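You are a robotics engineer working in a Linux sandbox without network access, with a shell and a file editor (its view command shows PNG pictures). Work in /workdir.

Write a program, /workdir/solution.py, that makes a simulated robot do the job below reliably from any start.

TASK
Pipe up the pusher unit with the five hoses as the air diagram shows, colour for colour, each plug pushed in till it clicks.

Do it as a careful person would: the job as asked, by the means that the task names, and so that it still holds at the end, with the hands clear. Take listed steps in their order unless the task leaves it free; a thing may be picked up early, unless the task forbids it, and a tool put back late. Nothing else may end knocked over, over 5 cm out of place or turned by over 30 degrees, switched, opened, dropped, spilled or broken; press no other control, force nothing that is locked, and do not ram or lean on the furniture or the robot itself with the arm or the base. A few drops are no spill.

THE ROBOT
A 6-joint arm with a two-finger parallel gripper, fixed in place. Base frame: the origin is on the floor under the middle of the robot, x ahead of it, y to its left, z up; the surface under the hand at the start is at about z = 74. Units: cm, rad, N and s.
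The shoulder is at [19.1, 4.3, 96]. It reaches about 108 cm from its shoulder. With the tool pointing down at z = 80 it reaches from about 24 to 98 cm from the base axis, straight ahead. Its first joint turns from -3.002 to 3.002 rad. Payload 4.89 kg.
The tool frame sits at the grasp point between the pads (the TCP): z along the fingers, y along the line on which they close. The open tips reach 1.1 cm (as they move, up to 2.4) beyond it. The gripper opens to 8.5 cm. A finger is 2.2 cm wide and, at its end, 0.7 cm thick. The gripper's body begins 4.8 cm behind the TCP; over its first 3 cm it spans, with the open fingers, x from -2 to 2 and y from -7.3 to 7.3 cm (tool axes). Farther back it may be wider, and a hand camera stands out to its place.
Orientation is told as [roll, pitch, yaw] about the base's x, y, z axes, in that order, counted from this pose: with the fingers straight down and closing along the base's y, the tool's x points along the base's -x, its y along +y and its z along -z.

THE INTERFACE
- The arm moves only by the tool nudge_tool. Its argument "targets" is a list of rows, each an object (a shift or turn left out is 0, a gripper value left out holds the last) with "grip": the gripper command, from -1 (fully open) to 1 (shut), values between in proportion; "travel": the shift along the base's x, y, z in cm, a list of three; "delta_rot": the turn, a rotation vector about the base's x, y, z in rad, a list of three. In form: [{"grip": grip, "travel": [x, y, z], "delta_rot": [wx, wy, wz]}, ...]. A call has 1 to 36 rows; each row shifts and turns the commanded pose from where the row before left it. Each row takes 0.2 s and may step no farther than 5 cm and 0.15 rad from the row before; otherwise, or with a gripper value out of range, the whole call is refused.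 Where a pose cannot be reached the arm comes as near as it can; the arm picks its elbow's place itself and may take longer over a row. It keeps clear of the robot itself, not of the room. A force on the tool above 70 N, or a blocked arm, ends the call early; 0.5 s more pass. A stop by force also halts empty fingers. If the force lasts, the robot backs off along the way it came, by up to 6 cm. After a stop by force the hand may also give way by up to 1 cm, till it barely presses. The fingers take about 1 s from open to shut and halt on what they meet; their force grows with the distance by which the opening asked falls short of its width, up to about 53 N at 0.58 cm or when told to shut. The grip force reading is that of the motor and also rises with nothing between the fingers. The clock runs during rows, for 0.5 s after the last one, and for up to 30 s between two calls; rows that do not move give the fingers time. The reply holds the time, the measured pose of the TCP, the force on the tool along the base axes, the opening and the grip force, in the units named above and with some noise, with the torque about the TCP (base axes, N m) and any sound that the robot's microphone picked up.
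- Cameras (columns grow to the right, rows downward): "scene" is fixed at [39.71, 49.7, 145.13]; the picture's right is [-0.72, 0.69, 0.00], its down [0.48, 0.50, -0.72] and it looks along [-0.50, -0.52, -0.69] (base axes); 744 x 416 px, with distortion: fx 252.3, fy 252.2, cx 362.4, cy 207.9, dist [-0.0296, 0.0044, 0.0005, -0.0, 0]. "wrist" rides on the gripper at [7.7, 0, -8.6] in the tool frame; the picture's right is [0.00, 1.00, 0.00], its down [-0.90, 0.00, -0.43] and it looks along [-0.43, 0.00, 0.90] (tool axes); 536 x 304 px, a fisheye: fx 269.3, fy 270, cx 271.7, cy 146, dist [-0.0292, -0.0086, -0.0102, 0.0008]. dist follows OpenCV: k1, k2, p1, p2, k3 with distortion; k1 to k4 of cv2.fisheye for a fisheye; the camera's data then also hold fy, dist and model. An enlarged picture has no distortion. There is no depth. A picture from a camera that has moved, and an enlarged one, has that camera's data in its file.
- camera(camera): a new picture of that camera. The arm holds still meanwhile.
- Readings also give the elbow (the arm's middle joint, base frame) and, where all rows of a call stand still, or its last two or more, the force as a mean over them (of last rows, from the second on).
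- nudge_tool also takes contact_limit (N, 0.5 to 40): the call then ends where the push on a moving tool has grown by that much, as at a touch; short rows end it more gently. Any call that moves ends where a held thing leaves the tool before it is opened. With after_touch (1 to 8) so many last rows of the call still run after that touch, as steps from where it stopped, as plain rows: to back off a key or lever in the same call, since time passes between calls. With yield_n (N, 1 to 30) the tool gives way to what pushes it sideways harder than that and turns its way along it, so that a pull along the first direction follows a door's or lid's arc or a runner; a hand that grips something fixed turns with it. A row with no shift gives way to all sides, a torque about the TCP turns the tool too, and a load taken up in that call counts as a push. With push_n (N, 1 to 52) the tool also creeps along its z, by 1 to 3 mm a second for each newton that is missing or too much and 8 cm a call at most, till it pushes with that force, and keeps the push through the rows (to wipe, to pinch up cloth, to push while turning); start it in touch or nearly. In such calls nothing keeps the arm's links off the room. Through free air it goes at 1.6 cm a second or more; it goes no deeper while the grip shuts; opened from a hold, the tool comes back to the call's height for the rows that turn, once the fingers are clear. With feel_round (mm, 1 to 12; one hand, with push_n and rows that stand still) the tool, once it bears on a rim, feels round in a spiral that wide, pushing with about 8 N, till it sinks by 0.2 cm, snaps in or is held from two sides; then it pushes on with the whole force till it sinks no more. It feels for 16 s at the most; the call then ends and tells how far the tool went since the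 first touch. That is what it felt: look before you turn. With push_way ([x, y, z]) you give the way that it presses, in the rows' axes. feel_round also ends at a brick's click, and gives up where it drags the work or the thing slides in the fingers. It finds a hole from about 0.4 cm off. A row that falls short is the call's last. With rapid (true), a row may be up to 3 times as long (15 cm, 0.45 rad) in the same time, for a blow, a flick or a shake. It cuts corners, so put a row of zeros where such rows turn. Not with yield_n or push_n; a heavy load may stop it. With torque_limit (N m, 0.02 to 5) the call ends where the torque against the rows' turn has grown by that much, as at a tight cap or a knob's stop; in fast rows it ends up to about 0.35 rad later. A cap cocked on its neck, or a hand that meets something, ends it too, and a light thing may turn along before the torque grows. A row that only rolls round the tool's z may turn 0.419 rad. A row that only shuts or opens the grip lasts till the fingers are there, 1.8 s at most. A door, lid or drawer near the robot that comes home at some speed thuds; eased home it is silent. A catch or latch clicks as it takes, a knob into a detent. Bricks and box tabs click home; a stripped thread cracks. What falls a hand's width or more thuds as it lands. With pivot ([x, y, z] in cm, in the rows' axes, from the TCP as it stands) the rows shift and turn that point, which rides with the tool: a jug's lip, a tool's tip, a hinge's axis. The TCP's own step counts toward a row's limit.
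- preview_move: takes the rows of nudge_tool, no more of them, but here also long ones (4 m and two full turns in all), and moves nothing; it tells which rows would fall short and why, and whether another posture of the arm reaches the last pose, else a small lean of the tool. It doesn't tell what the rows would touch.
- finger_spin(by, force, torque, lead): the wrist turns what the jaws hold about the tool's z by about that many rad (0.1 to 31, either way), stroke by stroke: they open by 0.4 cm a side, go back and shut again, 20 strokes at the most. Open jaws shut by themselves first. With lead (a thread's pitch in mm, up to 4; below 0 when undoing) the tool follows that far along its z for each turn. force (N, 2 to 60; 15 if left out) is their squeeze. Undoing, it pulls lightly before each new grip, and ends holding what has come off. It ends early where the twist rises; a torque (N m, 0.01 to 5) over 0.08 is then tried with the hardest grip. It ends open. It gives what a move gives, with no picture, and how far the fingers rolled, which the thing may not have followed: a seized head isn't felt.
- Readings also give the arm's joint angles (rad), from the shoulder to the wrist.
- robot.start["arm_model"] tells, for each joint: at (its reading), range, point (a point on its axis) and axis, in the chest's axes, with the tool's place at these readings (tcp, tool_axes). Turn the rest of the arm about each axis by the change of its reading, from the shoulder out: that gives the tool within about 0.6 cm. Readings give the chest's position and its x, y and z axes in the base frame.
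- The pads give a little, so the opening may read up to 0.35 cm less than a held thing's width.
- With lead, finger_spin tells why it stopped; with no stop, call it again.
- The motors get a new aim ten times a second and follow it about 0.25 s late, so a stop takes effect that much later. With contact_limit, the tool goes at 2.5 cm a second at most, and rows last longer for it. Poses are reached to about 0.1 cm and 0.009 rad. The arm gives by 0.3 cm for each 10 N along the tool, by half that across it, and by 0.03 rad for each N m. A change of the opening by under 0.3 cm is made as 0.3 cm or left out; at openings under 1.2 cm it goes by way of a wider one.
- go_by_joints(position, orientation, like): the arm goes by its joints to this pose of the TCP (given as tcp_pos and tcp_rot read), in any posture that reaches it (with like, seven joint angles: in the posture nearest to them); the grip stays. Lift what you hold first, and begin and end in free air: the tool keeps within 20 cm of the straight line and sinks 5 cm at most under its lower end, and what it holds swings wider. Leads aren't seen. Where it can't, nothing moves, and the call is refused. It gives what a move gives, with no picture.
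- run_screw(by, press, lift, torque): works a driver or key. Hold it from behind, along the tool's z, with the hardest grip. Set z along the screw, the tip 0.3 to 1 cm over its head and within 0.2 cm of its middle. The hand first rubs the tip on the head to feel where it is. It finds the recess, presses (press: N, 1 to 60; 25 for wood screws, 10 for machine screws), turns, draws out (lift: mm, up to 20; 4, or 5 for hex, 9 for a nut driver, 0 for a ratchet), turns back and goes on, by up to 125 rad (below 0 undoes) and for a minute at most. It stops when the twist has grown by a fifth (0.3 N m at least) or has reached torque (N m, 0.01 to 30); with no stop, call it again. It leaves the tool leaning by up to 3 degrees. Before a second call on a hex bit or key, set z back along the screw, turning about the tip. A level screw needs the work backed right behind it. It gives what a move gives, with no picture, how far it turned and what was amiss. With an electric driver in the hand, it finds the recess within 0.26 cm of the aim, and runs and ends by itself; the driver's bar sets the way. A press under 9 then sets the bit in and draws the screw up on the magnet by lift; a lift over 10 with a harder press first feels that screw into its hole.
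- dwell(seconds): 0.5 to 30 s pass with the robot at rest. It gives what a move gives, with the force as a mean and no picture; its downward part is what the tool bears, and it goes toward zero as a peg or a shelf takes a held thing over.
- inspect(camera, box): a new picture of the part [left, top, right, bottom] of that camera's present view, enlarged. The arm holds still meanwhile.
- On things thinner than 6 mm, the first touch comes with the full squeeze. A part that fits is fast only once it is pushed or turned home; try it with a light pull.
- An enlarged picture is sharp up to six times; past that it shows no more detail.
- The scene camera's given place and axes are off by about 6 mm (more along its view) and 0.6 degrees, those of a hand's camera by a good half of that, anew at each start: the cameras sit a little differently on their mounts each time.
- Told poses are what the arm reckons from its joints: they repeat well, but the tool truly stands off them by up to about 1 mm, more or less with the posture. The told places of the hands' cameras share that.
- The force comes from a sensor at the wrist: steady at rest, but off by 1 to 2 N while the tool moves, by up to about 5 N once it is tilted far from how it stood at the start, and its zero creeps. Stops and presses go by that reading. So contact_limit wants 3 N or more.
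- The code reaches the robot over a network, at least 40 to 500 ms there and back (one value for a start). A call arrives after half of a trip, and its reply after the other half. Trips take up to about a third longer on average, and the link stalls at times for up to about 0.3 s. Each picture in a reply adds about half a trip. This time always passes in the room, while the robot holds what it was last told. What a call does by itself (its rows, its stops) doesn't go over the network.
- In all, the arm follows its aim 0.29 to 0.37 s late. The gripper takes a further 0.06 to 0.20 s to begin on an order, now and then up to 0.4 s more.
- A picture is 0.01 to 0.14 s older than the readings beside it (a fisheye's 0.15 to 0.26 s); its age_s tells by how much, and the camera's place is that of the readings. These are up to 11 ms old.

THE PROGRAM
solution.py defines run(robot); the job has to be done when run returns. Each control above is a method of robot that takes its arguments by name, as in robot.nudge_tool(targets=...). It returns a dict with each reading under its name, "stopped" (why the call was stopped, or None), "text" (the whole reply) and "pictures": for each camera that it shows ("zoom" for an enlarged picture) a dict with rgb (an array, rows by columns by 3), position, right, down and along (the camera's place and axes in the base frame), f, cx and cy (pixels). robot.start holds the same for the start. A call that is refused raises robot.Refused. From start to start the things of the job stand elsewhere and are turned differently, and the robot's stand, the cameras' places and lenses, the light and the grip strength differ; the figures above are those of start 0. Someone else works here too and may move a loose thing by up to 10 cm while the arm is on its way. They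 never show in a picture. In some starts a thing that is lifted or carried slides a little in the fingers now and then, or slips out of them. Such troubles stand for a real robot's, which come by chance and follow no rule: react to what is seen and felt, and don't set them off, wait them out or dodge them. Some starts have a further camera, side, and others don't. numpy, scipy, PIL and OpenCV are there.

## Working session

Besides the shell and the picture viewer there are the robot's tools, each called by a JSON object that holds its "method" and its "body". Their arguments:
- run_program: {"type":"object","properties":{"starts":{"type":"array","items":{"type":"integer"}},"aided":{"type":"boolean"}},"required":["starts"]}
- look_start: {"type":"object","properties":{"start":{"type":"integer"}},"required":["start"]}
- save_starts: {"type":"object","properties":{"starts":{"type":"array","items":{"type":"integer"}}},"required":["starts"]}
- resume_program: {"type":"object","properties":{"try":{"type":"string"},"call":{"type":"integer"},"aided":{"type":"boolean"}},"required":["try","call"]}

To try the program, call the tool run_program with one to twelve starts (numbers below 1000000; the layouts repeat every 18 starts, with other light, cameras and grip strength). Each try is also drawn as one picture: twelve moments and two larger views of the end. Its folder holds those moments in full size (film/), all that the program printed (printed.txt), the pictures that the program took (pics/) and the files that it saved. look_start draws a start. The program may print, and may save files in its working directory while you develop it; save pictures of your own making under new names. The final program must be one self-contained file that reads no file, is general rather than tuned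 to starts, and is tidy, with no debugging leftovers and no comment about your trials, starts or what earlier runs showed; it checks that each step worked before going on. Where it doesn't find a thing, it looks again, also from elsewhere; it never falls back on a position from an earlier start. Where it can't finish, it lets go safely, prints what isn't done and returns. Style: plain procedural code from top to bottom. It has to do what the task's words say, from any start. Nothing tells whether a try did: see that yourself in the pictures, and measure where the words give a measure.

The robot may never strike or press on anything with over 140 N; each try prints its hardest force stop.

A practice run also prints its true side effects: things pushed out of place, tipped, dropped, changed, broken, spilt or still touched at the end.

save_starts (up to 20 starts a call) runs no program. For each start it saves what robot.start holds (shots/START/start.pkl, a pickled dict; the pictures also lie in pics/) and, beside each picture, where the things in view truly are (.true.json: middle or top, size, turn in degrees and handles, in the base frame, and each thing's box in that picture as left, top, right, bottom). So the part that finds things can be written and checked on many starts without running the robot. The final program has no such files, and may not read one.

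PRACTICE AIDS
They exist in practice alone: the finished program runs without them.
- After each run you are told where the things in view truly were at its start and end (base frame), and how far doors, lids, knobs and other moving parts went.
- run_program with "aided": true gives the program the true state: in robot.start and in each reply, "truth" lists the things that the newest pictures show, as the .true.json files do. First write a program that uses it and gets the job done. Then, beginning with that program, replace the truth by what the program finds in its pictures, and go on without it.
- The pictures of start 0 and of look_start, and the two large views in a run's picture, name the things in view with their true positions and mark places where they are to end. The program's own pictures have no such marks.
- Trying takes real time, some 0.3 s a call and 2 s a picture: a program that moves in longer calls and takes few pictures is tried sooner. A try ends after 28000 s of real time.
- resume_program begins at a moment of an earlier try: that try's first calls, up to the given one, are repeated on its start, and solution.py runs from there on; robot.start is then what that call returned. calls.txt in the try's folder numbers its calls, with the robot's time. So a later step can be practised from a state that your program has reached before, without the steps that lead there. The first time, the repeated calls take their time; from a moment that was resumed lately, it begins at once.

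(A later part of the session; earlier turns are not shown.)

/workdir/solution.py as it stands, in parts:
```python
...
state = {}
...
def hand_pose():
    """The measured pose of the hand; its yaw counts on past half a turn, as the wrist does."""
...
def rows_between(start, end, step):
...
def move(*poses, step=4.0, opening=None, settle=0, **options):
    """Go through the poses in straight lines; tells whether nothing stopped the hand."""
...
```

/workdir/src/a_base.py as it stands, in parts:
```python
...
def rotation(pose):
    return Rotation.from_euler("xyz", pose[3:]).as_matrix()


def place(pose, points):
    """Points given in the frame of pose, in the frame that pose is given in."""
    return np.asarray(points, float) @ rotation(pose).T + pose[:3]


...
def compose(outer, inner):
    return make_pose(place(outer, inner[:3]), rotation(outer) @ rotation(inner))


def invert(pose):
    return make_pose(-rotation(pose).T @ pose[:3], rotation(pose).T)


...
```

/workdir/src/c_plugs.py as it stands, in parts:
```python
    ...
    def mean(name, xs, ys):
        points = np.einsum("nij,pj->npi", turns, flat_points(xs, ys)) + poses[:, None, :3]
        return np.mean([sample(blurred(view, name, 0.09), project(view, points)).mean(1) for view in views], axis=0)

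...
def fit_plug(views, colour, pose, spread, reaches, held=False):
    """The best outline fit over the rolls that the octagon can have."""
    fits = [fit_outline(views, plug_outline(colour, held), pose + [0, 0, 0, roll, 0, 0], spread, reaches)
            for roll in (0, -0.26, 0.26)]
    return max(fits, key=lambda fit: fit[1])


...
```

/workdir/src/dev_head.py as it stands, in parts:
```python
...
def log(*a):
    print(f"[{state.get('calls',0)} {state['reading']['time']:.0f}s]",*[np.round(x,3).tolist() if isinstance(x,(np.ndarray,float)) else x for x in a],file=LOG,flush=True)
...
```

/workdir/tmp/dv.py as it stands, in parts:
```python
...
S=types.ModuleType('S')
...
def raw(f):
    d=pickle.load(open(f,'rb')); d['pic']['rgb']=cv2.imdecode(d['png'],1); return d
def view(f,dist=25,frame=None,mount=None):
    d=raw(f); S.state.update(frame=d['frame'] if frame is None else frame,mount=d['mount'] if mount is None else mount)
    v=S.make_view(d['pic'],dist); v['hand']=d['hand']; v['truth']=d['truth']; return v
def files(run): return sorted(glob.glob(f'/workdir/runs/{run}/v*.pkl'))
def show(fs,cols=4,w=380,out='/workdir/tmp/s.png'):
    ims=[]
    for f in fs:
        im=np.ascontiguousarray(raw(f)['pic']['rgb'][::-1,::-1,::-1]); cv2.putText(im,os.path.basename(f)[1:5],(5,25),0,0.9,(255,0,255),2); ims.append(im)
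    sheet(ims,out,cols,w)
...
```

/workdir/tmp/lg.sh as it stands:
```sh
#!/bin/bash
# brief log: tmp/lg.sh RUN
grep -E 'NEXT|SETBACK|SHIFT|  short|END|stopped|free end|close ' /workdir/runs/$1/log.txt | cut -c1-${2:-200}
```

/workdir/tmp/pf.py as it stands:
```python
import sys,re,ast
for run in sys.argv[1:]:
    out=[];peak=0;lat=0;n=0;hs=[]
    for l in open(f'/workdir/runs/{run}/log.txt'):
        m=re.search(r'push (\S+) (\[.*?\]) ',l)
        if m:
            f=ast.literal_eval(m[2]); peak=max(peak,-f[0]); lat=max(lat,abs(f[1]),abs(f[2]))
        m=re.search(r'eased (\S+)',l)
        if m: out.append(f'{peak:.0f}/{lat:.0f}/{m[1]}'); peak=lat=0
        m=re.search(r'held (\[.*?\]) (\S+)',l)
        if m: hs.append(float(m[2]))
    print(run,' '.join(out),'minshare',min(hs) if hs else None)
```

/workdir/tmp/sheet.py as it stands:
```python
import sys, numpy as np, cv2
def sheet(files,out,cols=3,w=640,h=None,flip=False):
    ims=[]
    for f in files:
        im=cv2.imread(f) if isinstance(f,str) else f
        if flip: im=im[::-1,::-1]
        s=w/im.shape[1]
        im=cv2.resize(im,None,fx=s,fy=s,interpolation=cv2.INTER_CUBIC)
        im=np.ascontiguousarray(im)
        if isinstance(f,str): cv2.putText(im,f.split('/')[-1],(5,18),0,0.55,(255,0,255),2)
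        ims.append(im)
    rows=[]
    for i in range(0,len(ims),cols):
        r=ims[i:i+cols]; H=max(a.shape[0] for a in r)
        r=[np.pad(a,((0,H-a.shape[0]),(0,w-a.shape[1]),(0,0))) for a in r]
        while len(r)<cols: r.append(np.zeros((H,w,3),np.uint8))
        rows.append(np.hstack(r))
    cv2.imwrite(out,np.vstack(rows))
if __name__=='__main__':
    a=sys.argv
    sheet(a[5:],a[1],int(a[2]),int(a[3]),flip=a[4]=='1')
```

View /workdir/tmp/s.png

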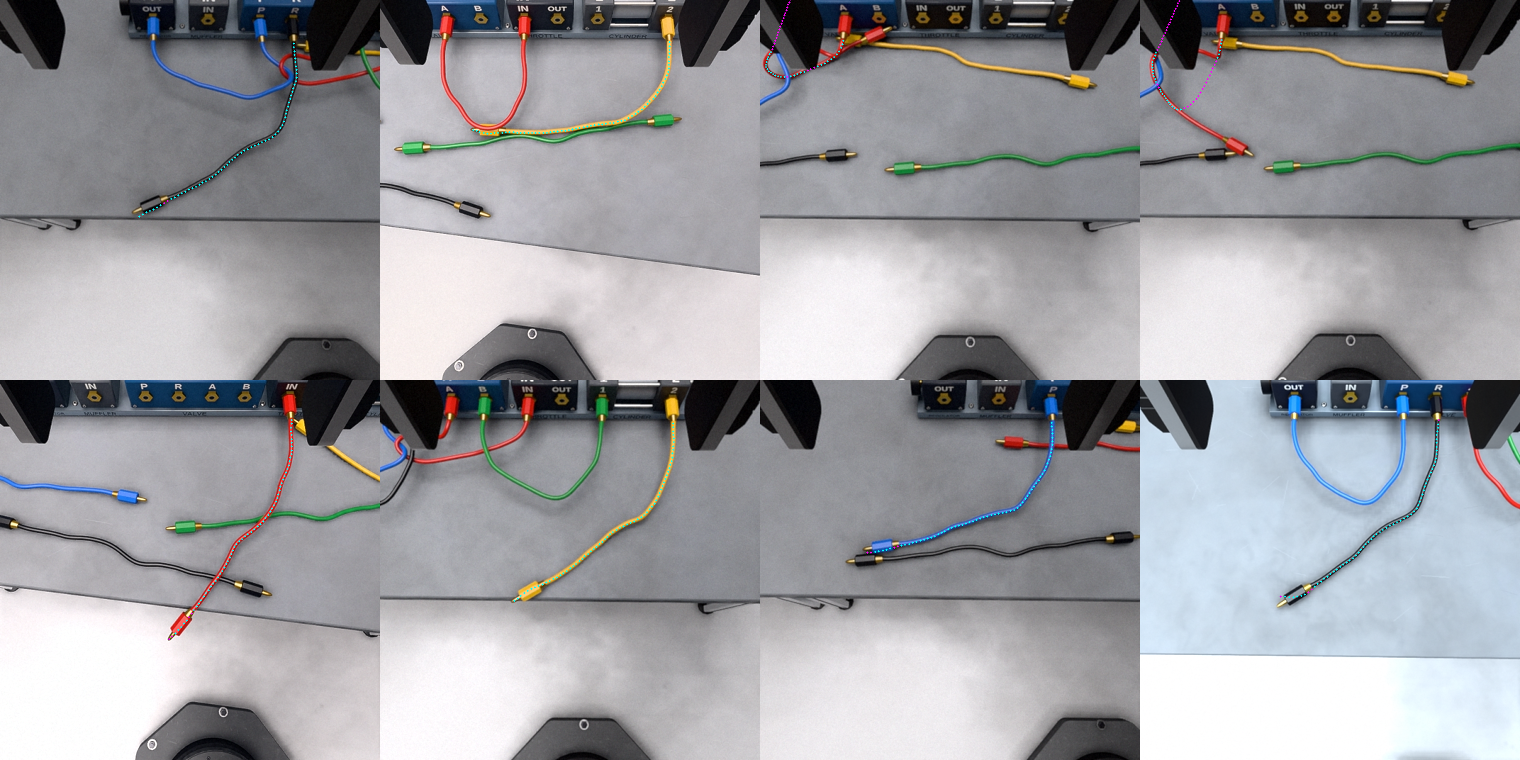

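{"method": "run_program", "body": {"starts": [1,3,4,5,6,7], "aided": true}}

```text
start 1: the program ran to its end; ended at 327 s after 193 calls; force stops 0; side effects: none; picture: runs/010_start1/film.png
truly, at the start (base frame, cm): blue hose middle [67.7, -13.1, 74.4]; blue hose plug middle [78.6, -0.4, 74.7], turned -40.0 degrees; blue hose plug middle [56.8, -25.9, 74.7], turned -40.0 degrees; black hose middle [50.1, -19.2, 74.4]; black hose plug middle [63.3, -8.8, 74.7], turned -52.0 degrees; black hose plug middle [37.0, -29.6, 74.7], turned -52.0 degrees; red hose middle [54.0, -31.4, 74.4]; red hose plug middle [65.0, -18.7, 74.7], turned -41.0 degrees; red hose plug middle [43.1, -44.1, 74.7], turned -41.0 degrees; green hose middle [38.7, -41.8, 74.4]; green hose plug middle [47.4, -27.5, 74.7], turned -33.0 degrees; green hose plug middle [30.1, -56.2, 74.7], turned -32.0 degrees; yellow hose middle [32.5, -54.8, 74.8]; yellow hose plug middle [48.6, -50.5, 74.7], turned 100.0 degrees; yellow hose plug middle [17.9, -62.5, 74.7], turned -56.0 degrees; pusher unit middle [57.9, -48.4, 78.8], turned -128.0 degrees
truly, at the end (base frame, cm): blue hose middle [67.5, -12.9, 74.4]; blue hose plug middle [78.6, -0.4, 74.7], turned -40.0 degrees; blue hose plug middle [55.6, -24.7, 74.7], turned -49.0 degrees; black hose middle [49.5, -19.1, 74.4]; black hose plug middle [63.0, -9.1, 74.7], turned -54.0 degrees; black hose plug middle [36.3, -29.4, 74.7], turned -51.0 degrees; red hose middle [41.4, -35.9, 76.9]; red hose plug middle [34.5, -21.8, 72.1], turned -28.0 degrees; red hose plug middle [51.4, -48.8, 78.5], turned 53.0 degrees; green hose middle [38.7, -41.8, 74.4]; green hose plug middle [47.4, -27.5, 74.7], turned -33.0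 degrees; green hose plug middle [30.1, -56.2, 74.7], turned -32.0 degrees; yellow hose middle [32.5, -54.8, 74.8]; yellow hose plug middle [48.6, -50.5, 74.7], turned 100.0 degrees; yellow hose plug middle [17.9, -62.5, 74.7], turned -56.0 degrees; pusher unit middle [57.9, -48.4, 78.8], turned -128.0 degrees
Not plugged in: blue at regulator OUT, black at muffler IN, blue at valve P, black at valve R, red at valve A, green at valve B, yellow at throttle OUT, green at cylinder 1, yellow at cylinder 2

start 3: the program ran to its end; ended at 749 s after 483 calls; force stops 0; side effects: none; picture: runs/010_start3/film.png
truly, at the start (base frame, cm): blue hose middle [62.9, -32.4, 74.4]; blue hose plug middle [70.8, -17.6, 74.7], turned -26.0 degrees; blue hose plug middle [53.7, -46.4, 74.8], turned -36.0 degrees; black hose middle [55.2, -18.5, 74.4]; black hose plug middle [66.3, -6.0, 74.7], turned -41.0 degrees; black hose plug middle [44.1, -31.1, 74.7], turned -41.0 degrees; red hose middle [48.8, -47.3, 74.5]; red hose plug middle [61.9, -36.9, 74.8], turned -60.0 degrees; red hose plug middle [36.7, -58.8, 74.7], turned -43.0 degrees; green hose middle [20.0, -53.7, 74.4]; green hose plug middle [31.9, -42.0, 74.7], turned -45.0 degrees; green hose plug middle [8.1, -65.5, 74.7], turned -45.0 degrees; yellow hose middle [29.0, -49.5, 74.4]; yellow hose plug middle [37.4, -35.0, 74.7], turned -30.0 degrees; yellow hose plug middle [20.7, -64.0, 74.7], turned -30.0 degrees
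truly, at the end (base frame, cm): blue hose middle [56.3, -31.1, 77.4]; blue hose plug middle [67.8, -31.4, 78.5], turned -131.0 degrees; blue hose plug middle [57.8, -41.9, 78.5], turned 51.0 degrees; black hose middle [52.0, -35.3, 77.7]; black hose plug middle [62.6, -36.9, 78.5], turned -132.0 degrees; black hose plug middle [54.7, -45.2, 78.5], turned 50.0 degrees; red hose middle [41.3, -46.4, 77.4]; red hose plug middle [51.5, -48.4, 78.5], turned -132.0 degrees; red hose plug middle [44.3, -56.1, 78.5], turned 49.0 degrees; green hose middle [36.7, -52.0, 77.9]; green hose plug middle [48.5, -51.7, 78.5], turned -134.0 degrees; green hose plug middle [37.5, -63.3, 78.5], turned 47.0 degrees; yellow hose middle [29.7, -59.3, 77.4]; yellow hose plug middle [41.2, -59.3, 78.5], turned -131.0 degrees; yellow hose plug middle [30.9, -70.2, 78.5], turned 49.0 degrees; pusher unit middle [50.8, -56.3, 78.8], turned -134.0 degrees
All five hoses are plugged in.

start 4: the program ran to its end; ended at 822 s after 515 calls; force stops 0; side effects: none; picture: runs/010_start4/film.png
truly, at the start (base frame, cm): blue hose middle [67.0, -25.5, 74.9]; blue hose plug middle [80.2, -15.2, 74.7], turned -51.0 degrees; blue hose plug middle [52.8, -34.5, 75.7], turned 113.0 degrees; black hose middle [56.2, -10.0, 74.4]; black hose plug middle [68.6, 1.3, 74.7], turned -47.0 degrees; black hose plug middle [43.9, -21.3, 74.7], turned -47.0 degrees; red hose middle [54.2, -36.0, 74.4]; red hose plug middle [65.0, -23.2, 74.7], turned -40.0 degrees; red hose plug middle [43.5, -48.9, 74.7], turned -40.0 degrees; green hose middle [32.1, -43.1, 74.4]; green hose plug middle [44.0, -31.3, 74.7], turned -45.0 degrees; green hose plug middle [20.3, -54.9, 74.7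], turned -45.0 degrees; yellow hose middle [49.2, -41.8, 74.8]; yellow hose plug middle [55.4, -26.3, 74.7], turned -18.0 degrees; yellow hose plug middle [40.7, -56.2, 74.7], turned -37.0 degrees
truly, at the end (base frame, cm): blue hose middle [72.2, -17.6, 77.6]; blue hose plug middle [83.5, -18.4, 78.5], turned -135.0 degrees; blue hose plug middle [73.2, -28.6, 78.5], turned -138.0 degrees; black hose middle [67.6, -21.6, 77.6]; black hose plug middle [78.2, -23.7, 78.5], turned -134.0 degrees; black hose plug middle [69.9, -31.7, 78.4], turned 50.0 degrees; red hose middle [56.4, -32.6, 77.7]; red hose plug middle [66.7, -34.8, 78.5], turned -134.0 degrees; red hose plug middle [59.2, -42.2, 78.5], turned 49.0 degrees; green hose middle [51.8, -37.9, 77.4]; green hose plug middle [63.5, -38.0, 78.5], turned -132.0 degrees; green hose plug middle [52.1, -49.2, 78.5], turned 48.0 degrees; yellow hose middle [44.5, -44.7, 77.7]; yellow hose plug middle [56.0, -45.4, 78.5], turned -135.0 degrees; yellow hose plug middle [45.3, -55.9, 78.5], turned -138.0 degrees; pusher unit middle [65.7, -42.7, 78.8], turned -136.0 degrees
All five hoses are plugged in.

start 5: the program ran to its end; ended at 808 s after 522 calls; force stops 0; side effects: none; picture: runs/010_start5/film.png
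truly, at the start (base frame, cm): blue hose middle [66.6, -16.8, 74.4]; blue hose plug middle [78.1, -4.6, 74.7], turned -43.0 degrees; blue hose plug middle [55.2, -29.1, 74.7], turned -43.0 degrees; black hose middle [61.8, -9.1, 74.4]; black hose plug middle [74.9, 1.3, 74.7], turned -51.0 degrees; black hose plug middle [48.8, -19.6, 74.7], turned -51.0 degrees; red hose middle [50.8, -36.0, 74.4]; red hose plug middle [61.8, -23.3, 74.7], turned -41.0 degrees; red hose plug middle [39.9, -48.7, 74.7], turned -41.0 degrees; green hose middle [32.0, -39.0, 74.4]; green hose plug middle [43.9, -27.2, 74.7], turned -45.0 degrees; green hose plug middle [20.2, -50.8, 74.7], turned -45.0 degrees; yellow hose middle [34.1, -49.5, 74.4]; yellow hose plug middle [46.4, -38.2, 74.7], turned -47.0 degrees; yellow hose plug middle [21.9, -61.0, 74.7], turned -47.0 degrees; pusher unit middle [57.9, -46.0, 78.8], turned -128.0 degrees
truly, at the end (base frame, cm): blue hose middle [60.9, -20.5, 77.4]; blue hose plug middle [72.3, -19.6, 78.5], turned -126.0 degrees; blue hose plug middle [63.4, -31.1, 78.5], turned 55.0 degrees; black hose middle [57.0, -25.0, 77.7]; black hose plug middle [67.8, -25.5, 78.5], turned -127.0 degrees; black hose plug middle [60.6, -34.6, 78.5], turned 55.0 degrees; red hose middle [47.4, -37.2, 77.5]; red hose plug middle [57.9, -38.1, 78.5], turned -127.0 degrees; red hose plug middle [51.4, -46.4, 78.5], turned 56.0 degrees; green hose middle [43.4, -43.1, 77.9]; green hose plug middle [55.1, -41.7, 78.5], turned -127.0 degrees; green hose plug middle [45.2, -54.3, 78.5], turned 52.0 degrees; yellow hose middle [37.1, -51.0, 77.5]; yellow hose plug middle [48.6, -50.0, 78.5], turned -125.0 degrees; yellow hose plug middle [39.3, -61.7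, 78.5], turned 54.0 degrees; pusher unit middle [57.9, -46.0, 78.8], turned -128.0 degrees
All five hoses are plugged in.

start 6: the program ran to its end; ended at 858 s after 516 calls; force stops 0; side effects: none; picture: runs/010_start6/film.png
truly, at the start (base frame, cm): blue hose middle [70.8, -28.3, 74.4]; blue hose plug middle [83.4, -17.3, 74.7], turned -49.0 degrees; blue hose plug middle [58.2, -39.3, 74.7], turned -49.0 degrees; black hose middle [74.7, -19.1, 74.4]; black hose plug middle [88.2, -9.3, 74.7], turned -54.0 degrees; black hose plug middle [61.2, -29.0, 74.7], turned -54.0 degrees; red hose middle [51.8, -54.7, 74.4]; red hose plug middle [63.8, -43.0, 74.7], turned -46.0 degrees; red hose plug middle [39.8, -66.4, 74.7], turned -46.0 degrees; green hose middle [29.8, -52.0, 74.4]; green hose plug middle [40.5, -39.1, 74.7], turned -40.0 degrees; green hose plug middle [19.1, -64.9, 74.7], turned -40.0 degrees; yellow hose middle [36.4, -64.1, 74.4]; yellow hose plug middle [45.6, -50.1, 74.7], turned -33.0 degrees; yellow hose plug middle [27.3, -78.1, 74.7], turned -33.0 degrees
truly, at the end (base frame, cm): blue hose middle [77.7, -32.1, 77.4]; blue hose plug middle [89.1, -33.6, 78.5], turned -137.0 degrees; blue hose plug middle [78.0, -43.0, 78.5], turned 43.0 degrees; black hose middle [72.9, -35.7, 77.7]; black hose plug middle [83.3, -38.4, 78.5], turned -139.0 degrees; black hose plug middle [74.6, -45.9, 78.5], turned 43.0 degrees; red hose middle [61.2, -45.7, 77.1]; red hose plug middle [71.2, -48.8, 78.5], turned -138.0 degrees; red hose plug middle [63.1, -55.6, 78.5], turned 45.0 degrees; green hose middle [56.0, -50.7, 77.9]; green hose plug middle [67.7, -51.7, 78.5], turned -138.0 degrees; green hose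 plug middle [55.5, -62.0, 78.5], turned 37.0 degrees; yellow hose middle [48.2, -57.1, 77.5]; yellow hose plug middle [59.7, -58.5, 78.5], turned -137.0 degrees; yellow hose plug middle [48.2, -68.1, 78.5], turned 44.0 degrees; pusher unit middle [69.5, -56.5, 78.8], turned -140.0 degrees
All five hoses are plugged in.

start 7: the program ran to its end; ended at 638 s after 467 calls; force stops 0; side effects: none; picture: runs/010_start7/film.png
truly, at the start (base frame, cm): blue hose middle [74.6, -16.3, 74.4]; blue hose plug middle [88.5, -7.1, 74.7], turned -56.0 degrees; blue hose plug middle [60.7, -25.7, 74.7], turned -56.0 degrees; black hose middle [66.6, -10.5, 74.4]; black hose plug middle [78.7, 1.1, 74.7], turned -46.0 degrees; black hose plug middle [54.6, -22.1, 74.7], turned -46.0 degrees; red hose middle [59.7, -34.7, 74.4]; red hose plug middle [70.8, -22.3, 74.7], turned -37.0 degrees; red hose plug middle [47.0, -45.6, 74.7], turned -53.0 degrees; green hose middle [33.1, -42.0, 74.4]; green hose plug middle [43.4, -28.8, 74.7], turned -38.0 degrees; green hose plug middle [22.8, -55.2, 74.7], turned -38.0 degrees; yellow hose middle [45.7, -52.5, 74.4]; yellow hose plug middle [59.1, -42.5, 74.7], turned -51.0 degrees; yellow hose plug middle [32.2, -62.3, 74.7], turned -54.0 degrees
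truly, at the end (base frame, cm): blue hose middle [78.6, -22.3, 77.4]; blue hose plug middle [90.1, -22.8, 78.5], turned -132.0 degrees; blue hose plug middle [79.9, -33.1, 78.5], turned 48.0 degrees; black hose middle [74.2, -26.4, 77.7]; black hose plug middle [84.8, -28.1, 78.5], turned -133.0 degrees; black hose plug middle [76.8, -36.4, 78.5], turned 47.0 degrees; red hose middle [63.4, -37.4, 77.1]; red hose plug middle [73.6, -39.5, 78.5], turned -132.0 degrees; red hose plug middle [66.2, -47.1, 78.4], turned 51.0 degrees; green hose middle [58.7, -42.8, 77.9]; green hose plug middle [70.5, -42.8, 78.5], turned -132.0 degrees; green hose plug middle [59.2, -54.2, 78.5], turned 44.0 degrees; yellow hose middle [51.5, -50.0, 77.5]; yellow hose plug middle [63.1, -50.2, 78.5], turned -132.0 degrees; yellow hose plug middle [52.6, -61.0, 78.5], turned 48.0 degrees; pusher unit middle [72.8, -47.4, 78.8], turned -134.0 degrees
All five hoses are plugged in.
```

```bash
cd /workdir; tmp/lg.sh 010_start1 170 | tail -n +3 | grep -v NEXT | head -36; for r in 3 4 5 6 7; do echo "== $r"; grep -E 'SETBACK|SHIFT|PRESS|slid|END|edge' runs/010_start$r/log.txt | cut -c1-120; done; python3 tmp/pf.py 010_start{3,4,5,6,7}
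```

```text
[68 100s]   free end [([-10.4, 20.5, 0.1, 1.3], np.float64(1.21))] trace [-9.5, 21.3] 0.94 [[-10.52, 20.4, 0.71], [-1.08, -4.33, 4.41]]
[72 106s] close red [-10.43, 20.45, 0.81, -0.03, 0.02, 1.28] clutter [0.68, 0.69] [0.0, 0.0] [[-10.52, 20.4, 0.71], [-1.08, -4.33, 4.41]]
[74 109s] SHIFT red [-12.141, 13.314, 2.55, 0.0, 0.0, -1.78] to [-21.482, 6.105, 3.0, 0.0, 0.0, -1.137]
[79 120s]   short -0.064 width 0.52 13.5
[85 132s]   free end [([-29.4, 10.4, 0.5, 2.4], np.float64(1.23))] trace [-30.2, 11.1] 0.94 [[-29.48, 10.39, -0.79], [-1.08, -4.33, 4.41]]
[89 138s] close red [-29.44, 10.43, -0.6, -0.14, 0.39, 2.44] clutter [0.0, 0.0] [0.0, 0.0] [[-29.48, 10.39, -0.79], [-1.08, -4.33, 4.41]]
[96 150s] SETBACK the hand does not get to its place
[98 156s]   free end [([-29.3, 10.5, 0.5, 2.4], np.float64(1.13))] trace [-30.1, 11.2] 0.94 [[-29.48, 10.39, -0.79], [-1.08, -4.33, 4.41]]
[102 161s] close red [-29.42, 10.44, -0.73, -0.09, 0.39, 2.44] clutter [0.0, 0.0] [0.0, 0.0] [[-29.48, 10.39, -0.79], [-1.08, -4.33, 4.41]]
[109 173s] SETBACK the hand does not get to its place
[111 179s]   free end [([-29.3, 10.5, 0.5, 2.4], np.float64(1.02))] trace [-30.2, 11.2] 0.94 [[-29.48, 10.39, -0.79], [-1.08, -4.33, 4.41]]
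[115 184s] close red [-29.39, 10.44, -0.82, -0.14, 0.38, 2.44] clutter [0.0, 0.0] [0.0, 0.0] [[-29.48, 10.39, -0.79], [-1.08, -4.33, 4.41]]
[122 196s] SETBACK the hand does not get to its place
[124 201s]   free end [([-29.4, 10.5, 0.5, 2.4], np.float64(0.93))] trace [-30.1, 11.2] 0.94 [[-29.48, 10.39, -0.79], [-1.08, -4.33, 4.41]]
[126 204s] SHIFT red [-25.954, 7.531, 2.55, 0.0, 0.0, -0.629] to [-21.794, 12.69, 3.0, 0.0, 0.0, -0.915]
[131 214s]   short 0.036 width 0.55 11.2
[137 225s]   free end [([-23.9, 16.2, -0.3, 2.1], np.float64(0.97))] trace [-24.7, 16.9] 0.94 [[-24.14, 16.22, 0.71], [-1.08, -4.33, 4.41]]
[141 231s] close red [-23.98, 16.23, 0.71, 0.25, 0.04, 2.04] clutter [0.32, 0.27] [0.0, 0.0] [[-24.14, 16.22, 0.71], [-1.08, -4.33, 4.41]]
[143 234s] SHIFT red [-20.497, 9.766, 2.55, 0.0, 0.0, -1.024] to [-24.843, 2.979, 3.0, 0.0, 0.0, -0.623]
[148 244s]   short 0.066 width 0.52 10.7
[150 247s]    stopped: stopped in row 6: the force on the tool changed by as much as was aske
[154 255s]   free end [([-30.9, 6.8, 0.8, 2.6], np.float64(1.23))] trace [-32.1, 7.8] 0.93 [[-31.02, 6.52, -1.99], [-1.08, -4.33, 4.41]]
[158 261s] close red [-30.9, 6.59, -1.92, -0.06, 0.63, 2.62] clutter [0.0, 0.0] [0.0, 0.0] [[-31.02, 6.52, -1.99], [-1.08, -4.33, 4.41]]
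[165 273s] SETBACK the hand does not get to its place
[167 279s]   free end [([-30.8, 6.8, 0.8, 2.6], np.float64(1.12))] trace [-32.3, 7.6] 0.91 [[-31.02, 6.52, -1.99], [-1.08, -4.33, 4.41]]
[171 284s] close red [-30.9, 6.59, -1.98, -0.07, 0.63, 2.62] clutter [0.0, 0.0] [0.0, 0.0] [[-31.02, 6.52, -1.99], [-1.08, -4.33, 4.41]]
[178 297s] SETBACK the hand does not get to its place
[180 303s]   free end [([-30.8, 6.8, 0.8, 2.6], np.float64(1.02))] trace [-32.1, 7.7] 0.93 [[-31.02, 6.52, -1.99], [-1.08, -4.33, 4.41]]
[184 308s] close red [-30.91, 6.58, -1.99, -0.06, 0.63, 2.62] clutter [0.0, 0.0] [0.0, 0.0] [[-31.02, 6.52, -1.99], [-1.08, -4.33, 4.41]]
[191 321s] SETBACK the hand does not get to its place
[193 326s] END 1 setbacks 9
== 3
[28 47s] edge [-39.4, 0.005]
[77 123s] SHIFT red [-8.329, 15.532, 2.55, 0.0, 0.0, -1.9] to [-20.969, 8.917, 3.0, 0.0, 0.0, -1.17]
[260 411s] SHIFT yellow [-17.31, -6.281, 2.55, 0.0, 0.0, -1.261] to [-21.058, -9.375, 3.0, 0.0, 0.0, -1.027]
[483 748s] END 10 setbacks 2
== 4
[28 45s] edge [-29.8, -0.01]
[75 121s] SHIFT blue [-22.047, 15.627, 2.55, 0.0, 0.0, 1.078] to [-19.67, 13.308, 3.0, 0.0, 0.0, 1.234]
[185 301s] SETBACK the green hose was stopped on its way
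[363 578s] SHIFT yellow [-11.38, -15.325, 2.55, 0.0, 0.0, -1.384] to [-13.054, -16.658, 3.0, 0.0, 0.0, -1.17]
[376 604s] SHIFT yellow [-12.133, -15.597, 2.55, 0.0, 0.0, -1.364] to [-14.315, -17.819, 3.0, 0.0, 0.0, -1.059]
[515 821s] END 10 setbacks 4
== 5
[28 44s] edge [-27.2, 0.12]
[75 117s] SHIFT red [-10.76, 8.223, 2.55, 0.0, 0.0, -1.875] to [-17.631, 2.348, 3.0, 0.0, 0.0, -1.187]
[179 280s] SHIFT blue [-13.872, 31.272, 2.55, 0.0, 0.0, -1.429] to [-18.986, 27.514, 3.0, 0.0, 0.0, -1.072]
[196 311s] SHIFT blue [-21.812, 29.275, 2.55, 0.0, 0.0, -0.84] to [-17.561, 32.933, 3.0, 0.0, 0.0, -1.106]
[298 469s] SHIFT yellow [-18.058, -7.814, 2.55, 0.0, 0.0, -1.281] to [-22.239, -12.085, 3.0, 0.0, 0.0, -0.981]
[522 808s] END 10 setbacks 4
== 6
[28 48s] edge [-32.4, -0.085]
[78 136s] SETBACK the fingers do not get down beside the blue plug
[91 163s] SETBACK the fingers do not get down beside the blue plug
[104 189s] SETBACK the fingers do not get down beside the blue plug
[109 199s] SHIFT blue [-19.842, 14.47, 2.55, 0.0, 0.0, 1.33] to [-23.574, 18.991, 3.0, 0.0, 0.0, 1.044]
[208 365s] SHIFT red [-15.659, -10.203, 2.55, 0.0, 0.0, 1.586] to [-21.281, -5.15, 3.0, 0.0, 0.0, 1.186]
[516 858s] END 10 setbacks 5
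== 7
[28 40s] edge [-33.2, 0.01]
[112 163s] SETBACK the yellow plug is hemmed in
[467 638s] END 10 setbacks 1
010_start3 25/4/1.31 18/4/1.17 20/4/1.22 29/4/1.33 21/3/1.32 19/4/1.34 17/4/1.37 23/3/1.40 24/4/1.27 26/4/1.34 minshare 0.696
010_start4 28/7/1.27 26/4/1.31 23/2/1.29 31/4/1.37 22/4/1.22 28/4/1.38 25/4/1.32 23/3/1.36 26/3/1.36 17/2/1.31 minshare 0.709
010_start5 29/4/1.33 24/4/1.35 28/3/1.30 22/4/1.35 23/2/1.37 24/3/1.31 18/4/1.30 16/2/1.40 19/3/1.31 18/2/1.29 minshare 0.673
010_start6 31/4/1.28 31/4/1.25 24/4/1.27 24/4/1.28 20/3/1.25 22/3/1.27 33/4/1.36 22/3/1.29 23/4/1.29 27/3/1.30 minshare 0.625
010_start7 18/4/1.17 22/3/1.33 20/4/1.33 26/5/0.07 21/3/1.15 24/3/1.30 26/3/1.33 22/2/1.45 22/3/1.30 20/4/1.24 23/4/1.30 minshare 0.759
```

```bash
cd /workdir; sed -n '/^\[89 /,/^\[96 /p' runs/010_start1/log.txt | cut -c1-200; sed -n '92,97p' runs/010_start1/calls.txt | cut -c1-300; ls runs/010_start1 | grep -v '^v0'; python3 - <<'E'
import sys; sys.path.insert(0,'/workdir/tmp')
from dv import *
for f in files('010_start1'):
    n=int(f[-8:-4])
    if 89<=n<=98 or 158<=n<=165:
        d=raw(f); print(n,d['hand'],S.compose(d['frame'],d['hand']))
E
echo; sed -n '/^\[17[0-9] /,/^\[19[0-9] /p' runs/010_start4/log.txt | cut -c1-220 | head -20; echo; sed -n '/^\[6[0-9] .*free/,/^\[79 /p' runs/010_start6/log.txt | cut -c1-220 | head -12; grep -n -B8 'eased 0.07' runs/010_start7/log.txt | cut -c1-160;  grep -A3 'eased 0.07' runs/010_start7/log.txt | cut -c1-160
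```

```text
[89 138s]   located [-29.487, 10.466, -0.511, 0.0, 0.409, 2.435] 0.929
[89 138s]   fitted [-29.435, 10.427, -0.605, -0.135, 0.395, 2.438] 1.0
[89 138s] close red [-29.44, 10.43, -0.6, -0.14, 0.39, 2.44] clutter [0.0, 0.0] [0.0, 0.0] [[-29.48, 10.39, -0.79], [-1.08, -4.33, 4.41]]
[92 146s] third [-29.46, 10.441, -0.567, -0.136, 0.397, 2.437] 0.975 [0.8769999742507935] [0.9259999990463257]
[96 150s] SETBACK the hand does not get to its place
92 145.9 s inspect
93 147.2 s nudge_tool
94 148.1 s nudge_tool
95 149.1 s nudge_tool
96 150.0 s nudge_tool
97 155.8 s nudge_tool
calls.txt
film
film.png
log.txt
pics
printed.txt
solution.py
89 [-27.097   6.009  16.546   0.     -0.003   0.001] [ 37.28  -24.62   90.64   -0.     -0.003  -0.663]
92 [-32.533  10.035  14.206  -0.283   0.37    2.275] [ 35.48  -18.1    88.3    -0.283   0.37    1.611]
98 [-20.504   9.542  44.166   0.002   0.078   0.001] [ 44.65  -25.9   118.26    0.002   0.078  -0.663]
158 [-28.569   2.356  16.486   0.003   0.005  -0.001] [ 33.87  -26.59   90.58    0.003   0.005  -0.665]
161 [-34.11    8.318  14.216   0.002   0.581   2.413] [ 33.18  -18.48   88.31    0.002   0.581   1.749]

[172 278s]   free end [([-21.9, -19.9, 0.2, -1.9], np.float64(1.26))] trace [-22.5, -20.7] 0.94 [[-1.02, 1.72, 4.39], [-21.95, -19.91, 0.69]]
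[172 278s] NEXT green port 8 side -1
[176 284s]   located [-21.959, -19.962, 1.071, 0.0, 0.199, -1.827] 0.921
[176 284s]   fitted [-21.936, -19.942, 0.857, 0.055, -0.015, -1.883] 1.0
[176 284s] close green [-21.94, -19.94, 0.86, 0.05, -0.02, -1.88] clutter [0.0, 0.0] [0.0, 0.0] [[-1.02, 1.72, 4.39], [-21.95, -19.91, 0.69]]
[179 292s] third [-21.953, -19.927, 0.885, 0.112, -0.019, -1.877] 0.931 [0.9670000076293945] [0.902999997138977]
[181 296s] grasp [-21.817, -19.497, 2.56, 0.0, 0.0, -1.877] short -0.008 expected [0.478, -0.044, -1.791, 0.114, -0.002, -0.007]
[184 299s] held [0.496, -0.064, -1.794, 0.229, -0.002, -0.002] 1.0 expected [0.478, -0.0, -1.791, 0.0, -0.002, -0.0]
[185 299s]    stopped: stopped in row 2: the held thing left the tool; the commanded pose is 
[185 301s] SETBACK the green hose was stopped on its way
[189 309s]   free end [([-22.6, -19.3, 0.2, -1.9], np.float64(1.16))] trace [-22.5, -20.3] 0.94 [[-1.02, 1.72, 4.39], [-22.59, -19.28, 0.69]]
[189 309s] NEXT green port 8 side -1
[193 315s]   located [-22.657, -19.454, 1.157, 0.0, 0.145, -1.867] 0.919

[68 117s]   free end [([-22.0, 8.0, -0.0, -1.9], np.float64(1.23))] trace [-21.8, 6.9] 0.94 [[-0.97, 29.58, 4.39], [-22.09, 7.89, 0.69]]
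[68 117s] NEXT blue port 2 side -1
[72 123s]   located [-22.057, 8.118, 0.882, 0.0, 0.044, -1.863] 0.914
[72 123s]   fitted [-22.092, 8.038, 0.731, 0.248, -0.02, -1.905] 1.0
[72 123s] close blue [-22.09, 8.04, 0.73, 0.25, -0.02, -1.91] clutter [0.1, 0.12] [0.0, 0.0] [[-0.97, 29.58, 4.39], [-22.09, 7.89, 0.69]]
[75 130s] third [-22.075, 8.04, 0.676, 0.242, -0.019, -1.907] 0.801 [0.8299999833106995] [0.8830000162124634]
[77 133s]    stopped: stopped in row 7: the force on the tool changed by as much as was aske
[78 136s] grasp [-21.927, 8.465, 2.56, 0.0, 0.0, -1.907] short 0.761 expected [0.473, 0.031, -2.559, 0.24, -0.004, -0.003]
[78 136s] SETBACK the fingers do not get down beside the blue plug
[81 143s]   free end [([-22.0, 8.0, 0.1, -1.9], np.float64(1.13))] trace [-21.8, 6.9] 0.94 [[-0.97, 29.58, 4.39], [-22.09, 7.89, 0.69]]
[81 143s] NEXT blue port 2 side -1
[85 149s]   located [-22.023, 8.098, 0.815, 0.0, 0.072, -1.856] 0.908
111-[171 253s] held [0.398, 0.067, -1.837, -0.015, -0.019, 0.004] 0.821 expected [0.305, -0.011, -1.836, -0.0, 0.006, 0.002]
112-[172 253s] port 7 [0.013, 0.028, -0.046]
113-[177 260s]    push -0.28 [0.0, 0.0, 0.0] [-0.28, -0.02, 0.06]
114-[178 261s]    push -0.12 [-2.0, -0.7, -0.1] [-0.12, -0.0, -0.08]
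115-[179 261s]    push -0.12 [-7.0, -1.2, -0.2] [-0.12, 0.0, -0.06]
116-[180 262s]    push -0.12 [-14.7, -0.5, 3.1] [-0.12, 0.01, -0.07]
117-[181 263s]    push -0.13 [-20.3, -1.0, 4.8] [-0.13, 0.04, -0.03]
118-[182 264s]    push -0.12 [-26.1, -0.2, 4.3] [-0.12, 0.04, -0.03]
119:[183 265s]    eased 0.07 [-1.3, -0.8, 1.1]
[183 265s]    eased 0.07 [-1.3, -0.8, 1.1]
[186 268s] held [0.436, 0.04, -1.838, -0.064, -0.048, 0.002] 0.878 expected [0.398, 0.067, -1.837, -0.0, -0.019, 0.004]
[187 268s] port 7 [0.008, 0.003, -0.034]
[190 272s]    push -0.33 [0.0, 0.0, 0.0] [-0.33, -0.04, 0.02]
```

```bash
cd /workdir; sed -n '/^\[163 /,/^\[172 /p' runs/010_start7/log.txt | cut -c1-160 | head; sed -n '/^\[190 /,/^\[204 /p' runs/010_start7/log.txt | cut -c1-100 | head -16; python3 - <<'E'
import sys; sys.path.insert(0,'/workdir/tmp')
from dv import *
show([f for f in files('010_start7') if 160<=int(f[-8:-4])<=187][-5:]+[f for f in files('010_start6') if int(f[-8:-4]) in (75,)]+[f for f in files('010_start1') if int(f[-8:-4]) in (141,143)],4,380)
E
grep -h seated runs/010_start[3-7]/log.txt | sed 's/\[[0-9]* [0-9]*s\] seated//' | awk '{print $1,$2,$NF}' | tr '\n' ';'
```

```text
[163 242s] grasp [-22.096, -2.913, 2.807, 0.0, 0.019, 1.887] short 0.032 expected [0.463, -0.035, -1.833, -0.44, 0.0, 0.001]
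[166 245s] held [0.305, -0.011, -1.836, -0.041, 0.006, 0.002] 1.0 expected [0.463, -0.0, -1.833, -0.0, 0.0, 0.0]
[171 253s] held [0.398, 0.067, -1.837, -0.015, -0.019, 0.004] 0.821 expected [0.305, -0.011, -1.836, -0.0, 0.006, 0.002]
[172 253s] port 7 [0.013, 0.028, -0.046]
[190 272s]    push -0.33 [0.0, 0.0, 0.0] [-0.33, -0.04, 0.02]
[191 273s]    push -0.14 [-0.5, -0.0, 0.0] [-0.14, 0.02, 0.02]
[192 274s]    push 0.06 [-0.4, 0.0, -0.0] [0.06, -0.04, -0.02]
[193 275s]    push 0.16 [-3.0, -0.6, 0.0] [0.16, -0.0, -0.04]
[194 276s]    push 0.31 [-7.2, 0.5, 1.0] [0.31, -0.02, -0.05]
[195 277s]    push 0.50 [-5.6, 0.7, 0.4] [0.5, -0.02, -0.05]
[196 278s]    push 0.57 [-8.5, 0.6, 1.0] [0.57, -0.02, -0.05]
[197 278s]    push 0.66 [-12.6, 0.2, 2.1] [0.66, -0.0, -0.06]
[198 279s]    push 0.72 [-16.5, -0.2, 2.8] [0.72, -0.0, -0.06]
[199 280s]    push 0.82 [-21.1, 0.6, 2.6] [0.82, -0.02, -0.06]
[200 280s]    heard: snap
[200 281s]    push 1.15 [-16.0, 0.2, 0.4] [1.15, -0.01, -0.06]
[202 283s]    eased 1.15 [-0.6, 0.3, -2.6]
[210 296s]   option blue [-20.05, 7.04, 0.74, 0.0, 0.05, -1.78] 0.94 shown 1.0 False 0.0 2.26
[210 296s]   option blue [-13.24, 39.83, 0.74, 0.0, 0.08, 1.35] 0.93 shown 0.98 False 0.0 2.28
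[210 296s]   option black [-26.87, 5.26, 0.74, 0.0, 0.29, -1.59] 0.94 shown 0.98 False 0.0 3.34
0 [0.028, 0.884;1 [0.138, 1.0;2 [0.043, 0.86;3 [0.114, 1.0;4 [-0.049, 1.0;5 [0.135, 0.977;6 [0.11, 0.93;7 [0.149, 1.0;8 [0.099, 1.0;9 [0.175, 1.0;0 [0.005, 0.86;1 [0.113, 1.0;2 [0.02, 0.86;3 [0.027, 1.0;4 [0.003, 0.953;5 [0.082, 1.0;6 [0.08, 0.93;7 [0.177, 1.0;8 [0.079, 0.953;9 [0.198, 0.952;0 [-0.024, 0.86;1 [0.089, 1.0;2 [0.017, 0.884;3 [0.043, 1.0;4 [0.077, 0.93;5 [0.067, 0.953;6 [0.045, 0.93;7 [0.128, 1.0;8 [0.002, 1.0;9 [-0.009, 0.857;0 [0.031, 0.884;1 [0.056, 1.0;2 [0.054, 0.884;3 [0.131, 1.0;4 [0.105, 0.93;5 [0.094, 1.0;6 [0.079, 0.907;7 [0.149, 1.0;8 [0.111, 0.977;9 [0.153, 1.0;0 [-0.004, 0.86;1 [0.101, 1.0;2 [-0.076, 0.884;3 [0.115, 1.0;4 [-0.057, 0.953;5 [0.047, 1.0;6 [-0.007, 0.837;7 [0.09, 1.0;8 [0.029, 1.0;9 [0.109, 1.0;
```

View /workdir/tmp/s.png

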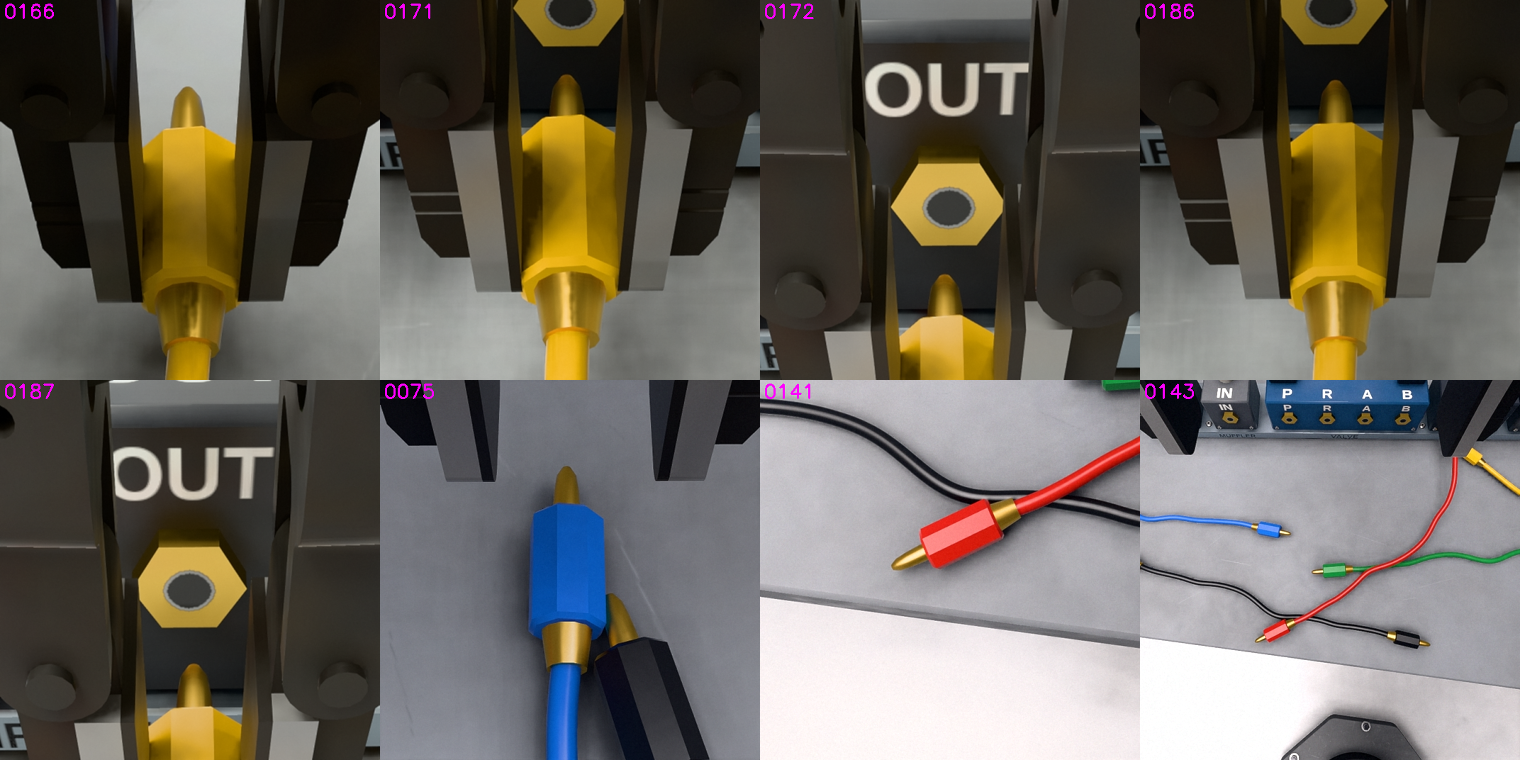

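```bash
cd /workdir; cat > tmp/t_h.py <<'E'
import sys; sys.path.insert(0,'/workdir/tmp')
from dv import *
import re,ast
S.log=lambda *a:None
def cases(runs):
    out=[]
    for run in runs:
        col=None;k=0
        for l in open(f'/workdir/runs/{run}/log.txt'):
            m=re.search(r'NEXT (\w+)',l)
            if m: col=m[1];k=0
            m=re.match(r'\[(\d+) \d+s\] held (\[.*?\]) (\S+) expected (\[.*\])',l)
            if m:
                f=f'/workdir/runs/{run}/v{int(m[1]):04d}.pkl'; d=raw(f)
                if not d['truth']: continue
                tr=[S.place(S.invert(d['hand']),S.place(S.invert(d['frame']),t['centre'])) for t in d['truth'] if t['name']==col+' hose plug']
                if not tr: continue
                t=min(tr,key=np.linalg.norm)
                if np.linalg.norm(t)<4: out.append((f,col,k,np.array(ast.literal_eval(m[2])),np.array(ast.literal_eval(m[4])),t))
                k+=1
    return out
def handview(f):
    v=view(f,12.7); th=S.invert(v['hand'])
    return dict(v,position=S.place(th,v['position']),axes=S.rotation(th)@v['axes'])
def stats(name,rows):
    for c in S.COLOURS:
        e=np.array([r[1] for r in rows if r[0]==c])
        print(name,c.ljust(6),len(e),'mean',e.mean(0).round(2),'sd',e.std(0).round(2),'max',np.abs(e).max(0).round(2))
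if __name__=='__main__':
    cs=cases([f'010_start{i}' for i in (3,4,5,6,7)])
    stats('expected',[(c[1],c[4][:3]-c[5]) for c in cs if c[2]==0])
    stats('logged',[(c[1],c[3][:3]-c[5]) for c in cs])
    rows=[]
    for c in cs:
        p,s=S.fit_plug([handview(c[0])],c[1],np.r_[0.45,0,-1.8,0,0,0],[0.5,0.1,0.5,0.2,0.15,0.01],(0.3,0.15,0.08,0.04),held=True)
        rows.append((c[1],np.r_[p[:3]-c[5],p[4]]))
    stats('free',rows)
E
python3 tmp/t_h.py
```

```text
expected blue   10 mean [0.02 0.   0.04] sd [0.09 0.03 0.1 ] max [0.16 0.05 0.2 ]
expected black  10 mean [ 0.02 -0.    0.06] sd [0.11 0.03 0.07] max [0.24 0.05 0.18]
expected red    10 mean [-0.01  0.03  0.05] sd [0.09 0.04 0.08] max [0.15 0.1  0.16]
expected green  11 mean [ 0.01 -0.    0.06] sd [0.07 0.05 0.05] max [0.13 0.11 0.13]
expected yellow 10 mean [-0.    0.01  0.04] sd [0.08 0.05 0.11] max [0.14 0.09 0.24]
logged blue   20 mean [0.02 0.03 0.03] sd [0.09 0.07 0.09] max [0.21 0.19 0.2 ]
logged black  20 mean [0.06 0.03 0.04] sd [0.09 0.07 0.08] max [0.21 0.23 0.18]
logged red    20 mean [-0.    0.03  0.05] sd [0.07 0.08 0.07] max [0.15 0.21 0.18]
logged green  21 mean [0.   0.01 0.05] sd [0.07 0.07 0.06] max [0.15 0.16 0.14]
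logged yellow 21 mean [0.01 0.03 0.05] sd [0.08 0.07 0.12] max [0.2  0.17 0.24]
free blue   20 mean [ 0.04  0.03  0.   -0.01] sd [0.09 0.07 0.08 0.01] max [0.22 0.19 0.18 0.03]
free black  20 mean [-0.02  0.03  0.16  0.01] sd [0.09 0.07 0.08 0.03] max [0.23 0.23 0.38 0.06]
free red    20 mean [ 0.01  0.03  0.04 -0.  ] sd [0.08 0.08 0.09 0.01] max [0.15 0.21 0.22 0.03]
free green  21 mean [ 0.01  0.01  0.04 -0.  ] sd [0.07 0.07 0.07 0.01] max [0.16 0.16 0.18 0.02]
free yellow 21 mean [-0.    0.02  0.08 -0.01] sd [0.08 0.07 0.08 0.02] max [0.16 0.17 0.23 0.08]
```

```bash
cd /workdir; cat src/[a-d]_*.py > solution.py; cat >> solution.py <<'E'
def log(*a): pass
def run(robot):
    state.update(robot=robot, reading=robot.start, frame=np.zeros(6), mount=np.zeros(6), edge=None, heard="", home={}, failed=[], way_back=[])
    out=open('log.txt','w')
    b=-0.55
    move([40*np.cos(b),40*np.sin(b),92,0,0,b+1.5])
    for r in (32,36,40,44):
      for dyaw in (2.2,2.6):
        res=[]
        for pitch in (0,0.15,0.3,0.45,0.6):
            g=np.array([r*np.cos(b),r*np.sin(b),75,0,pitch,b+dyaw])
            rows=rows_between(hand_pose(),np.r_[g[:2],88,g[3:]],4.9)+rows_between(np.r_[g[:2],88,g[3:]],g,4.9)
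            o=robot.preview_move(targets=rows)
            print(r,dyaw,pitch,len(rows),{k:v for k,v in o.items() if k not in('text',)} if pitch==0.6 and dyaw==2.2 and r in(32,44) else '',o['text'][:330],file=out,flush=True)
E
```

```text
(no output)
```

{"method": "run_program", "body": {"starts": [1], "aided": true}}

```text
start 1: the program ran to its end; ended at 6 s after 41 calls; force stops 0; side effects: none; picture: runs/011_start1/film.png
truly, at the start (base frame, cm): blue hose middle [67.7, -13.1, 74.4]; blue hose plug middle [78.6, -0.4, 74.7], turned -40.0 degrees; blue hose plug middle [56.8, -25.9, 74.7], turned -40.0 degrees; black hose middle [50.1, -19.2, 74.4]; black hose plug middle [63.3, -8.8, 74.7], turned -52.0 degrees; black hose plug middle [37.0, -29.6, 74.7], turned -52.0 degrees; red hose middle [54.0, -31.4, 74.4]; red hose plug middle [65.0, -18.7, 74.7], turned -41.0 degrees; red hose plug middle [43.1, -44.1, 74.7], turned -41.0 degrees; green hose middle [38.7, -41.8, 74.4]; green hose plug middle [47.4, -27.5, 74.7], turned -33.0 degrees; green hose plug middle [30.1, -56.2, 74.7], turned -32.0 degrees; yellow hose middle [32.5, -54.8, 74.8]; yellow hose plug middle [48.6, -50.5, 74.7], turned 100.0 degrees; yellow hose plug middle [17.9, -62.5, 74.7], turned -56.0 degrees; pusher unit middle [57.9, -48.4, 78.8], turned -128.0 degrees
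truly, at the end (base frame, cm): blue hose middle [67.7, -13.1, 74.4]; blue hose plug middle [78.6, -0.4, 74.7], turned -40.0 degrees; blue hose plug middle [56.8, -25.9, 74.7], turned -40.0 degrees; black hose middle [50.1, -19.2, 74.4]; black hose plug middle [63.3, -8.8, 74.7], turned -52.0 degrees; black hose plug middle [37.0, -29.6, 74.7], turned -52.0 degrees; red hose middle [54.0, -31.4, 74.4]; red hose plug middle [65.0, -18.7, 74.7], turned -41.0 degrees; red hose plug middle [43.1, -44.1, 74.7], turned -41.0 degrees; green hose middle [38.7, -41.8, 74.4]; green hose plug middle [47.4, -27.5, 74.7], turned -33.0 degrees; green hose plug middle [30.1, -56.2, 74.7], turned -32.0 degrees; yellow hose middle [32.5, -54.8, 74.8]; yellow hose plug middle [48.6, -50.5, 74.7], turned 100.0 degrees; yellow hose plug middle [17.9, -62.5, 74.7], turned -56.0 degrees; pusher unit middle [57.9, -48.4, 78.8], turned -128.0 degrees
```

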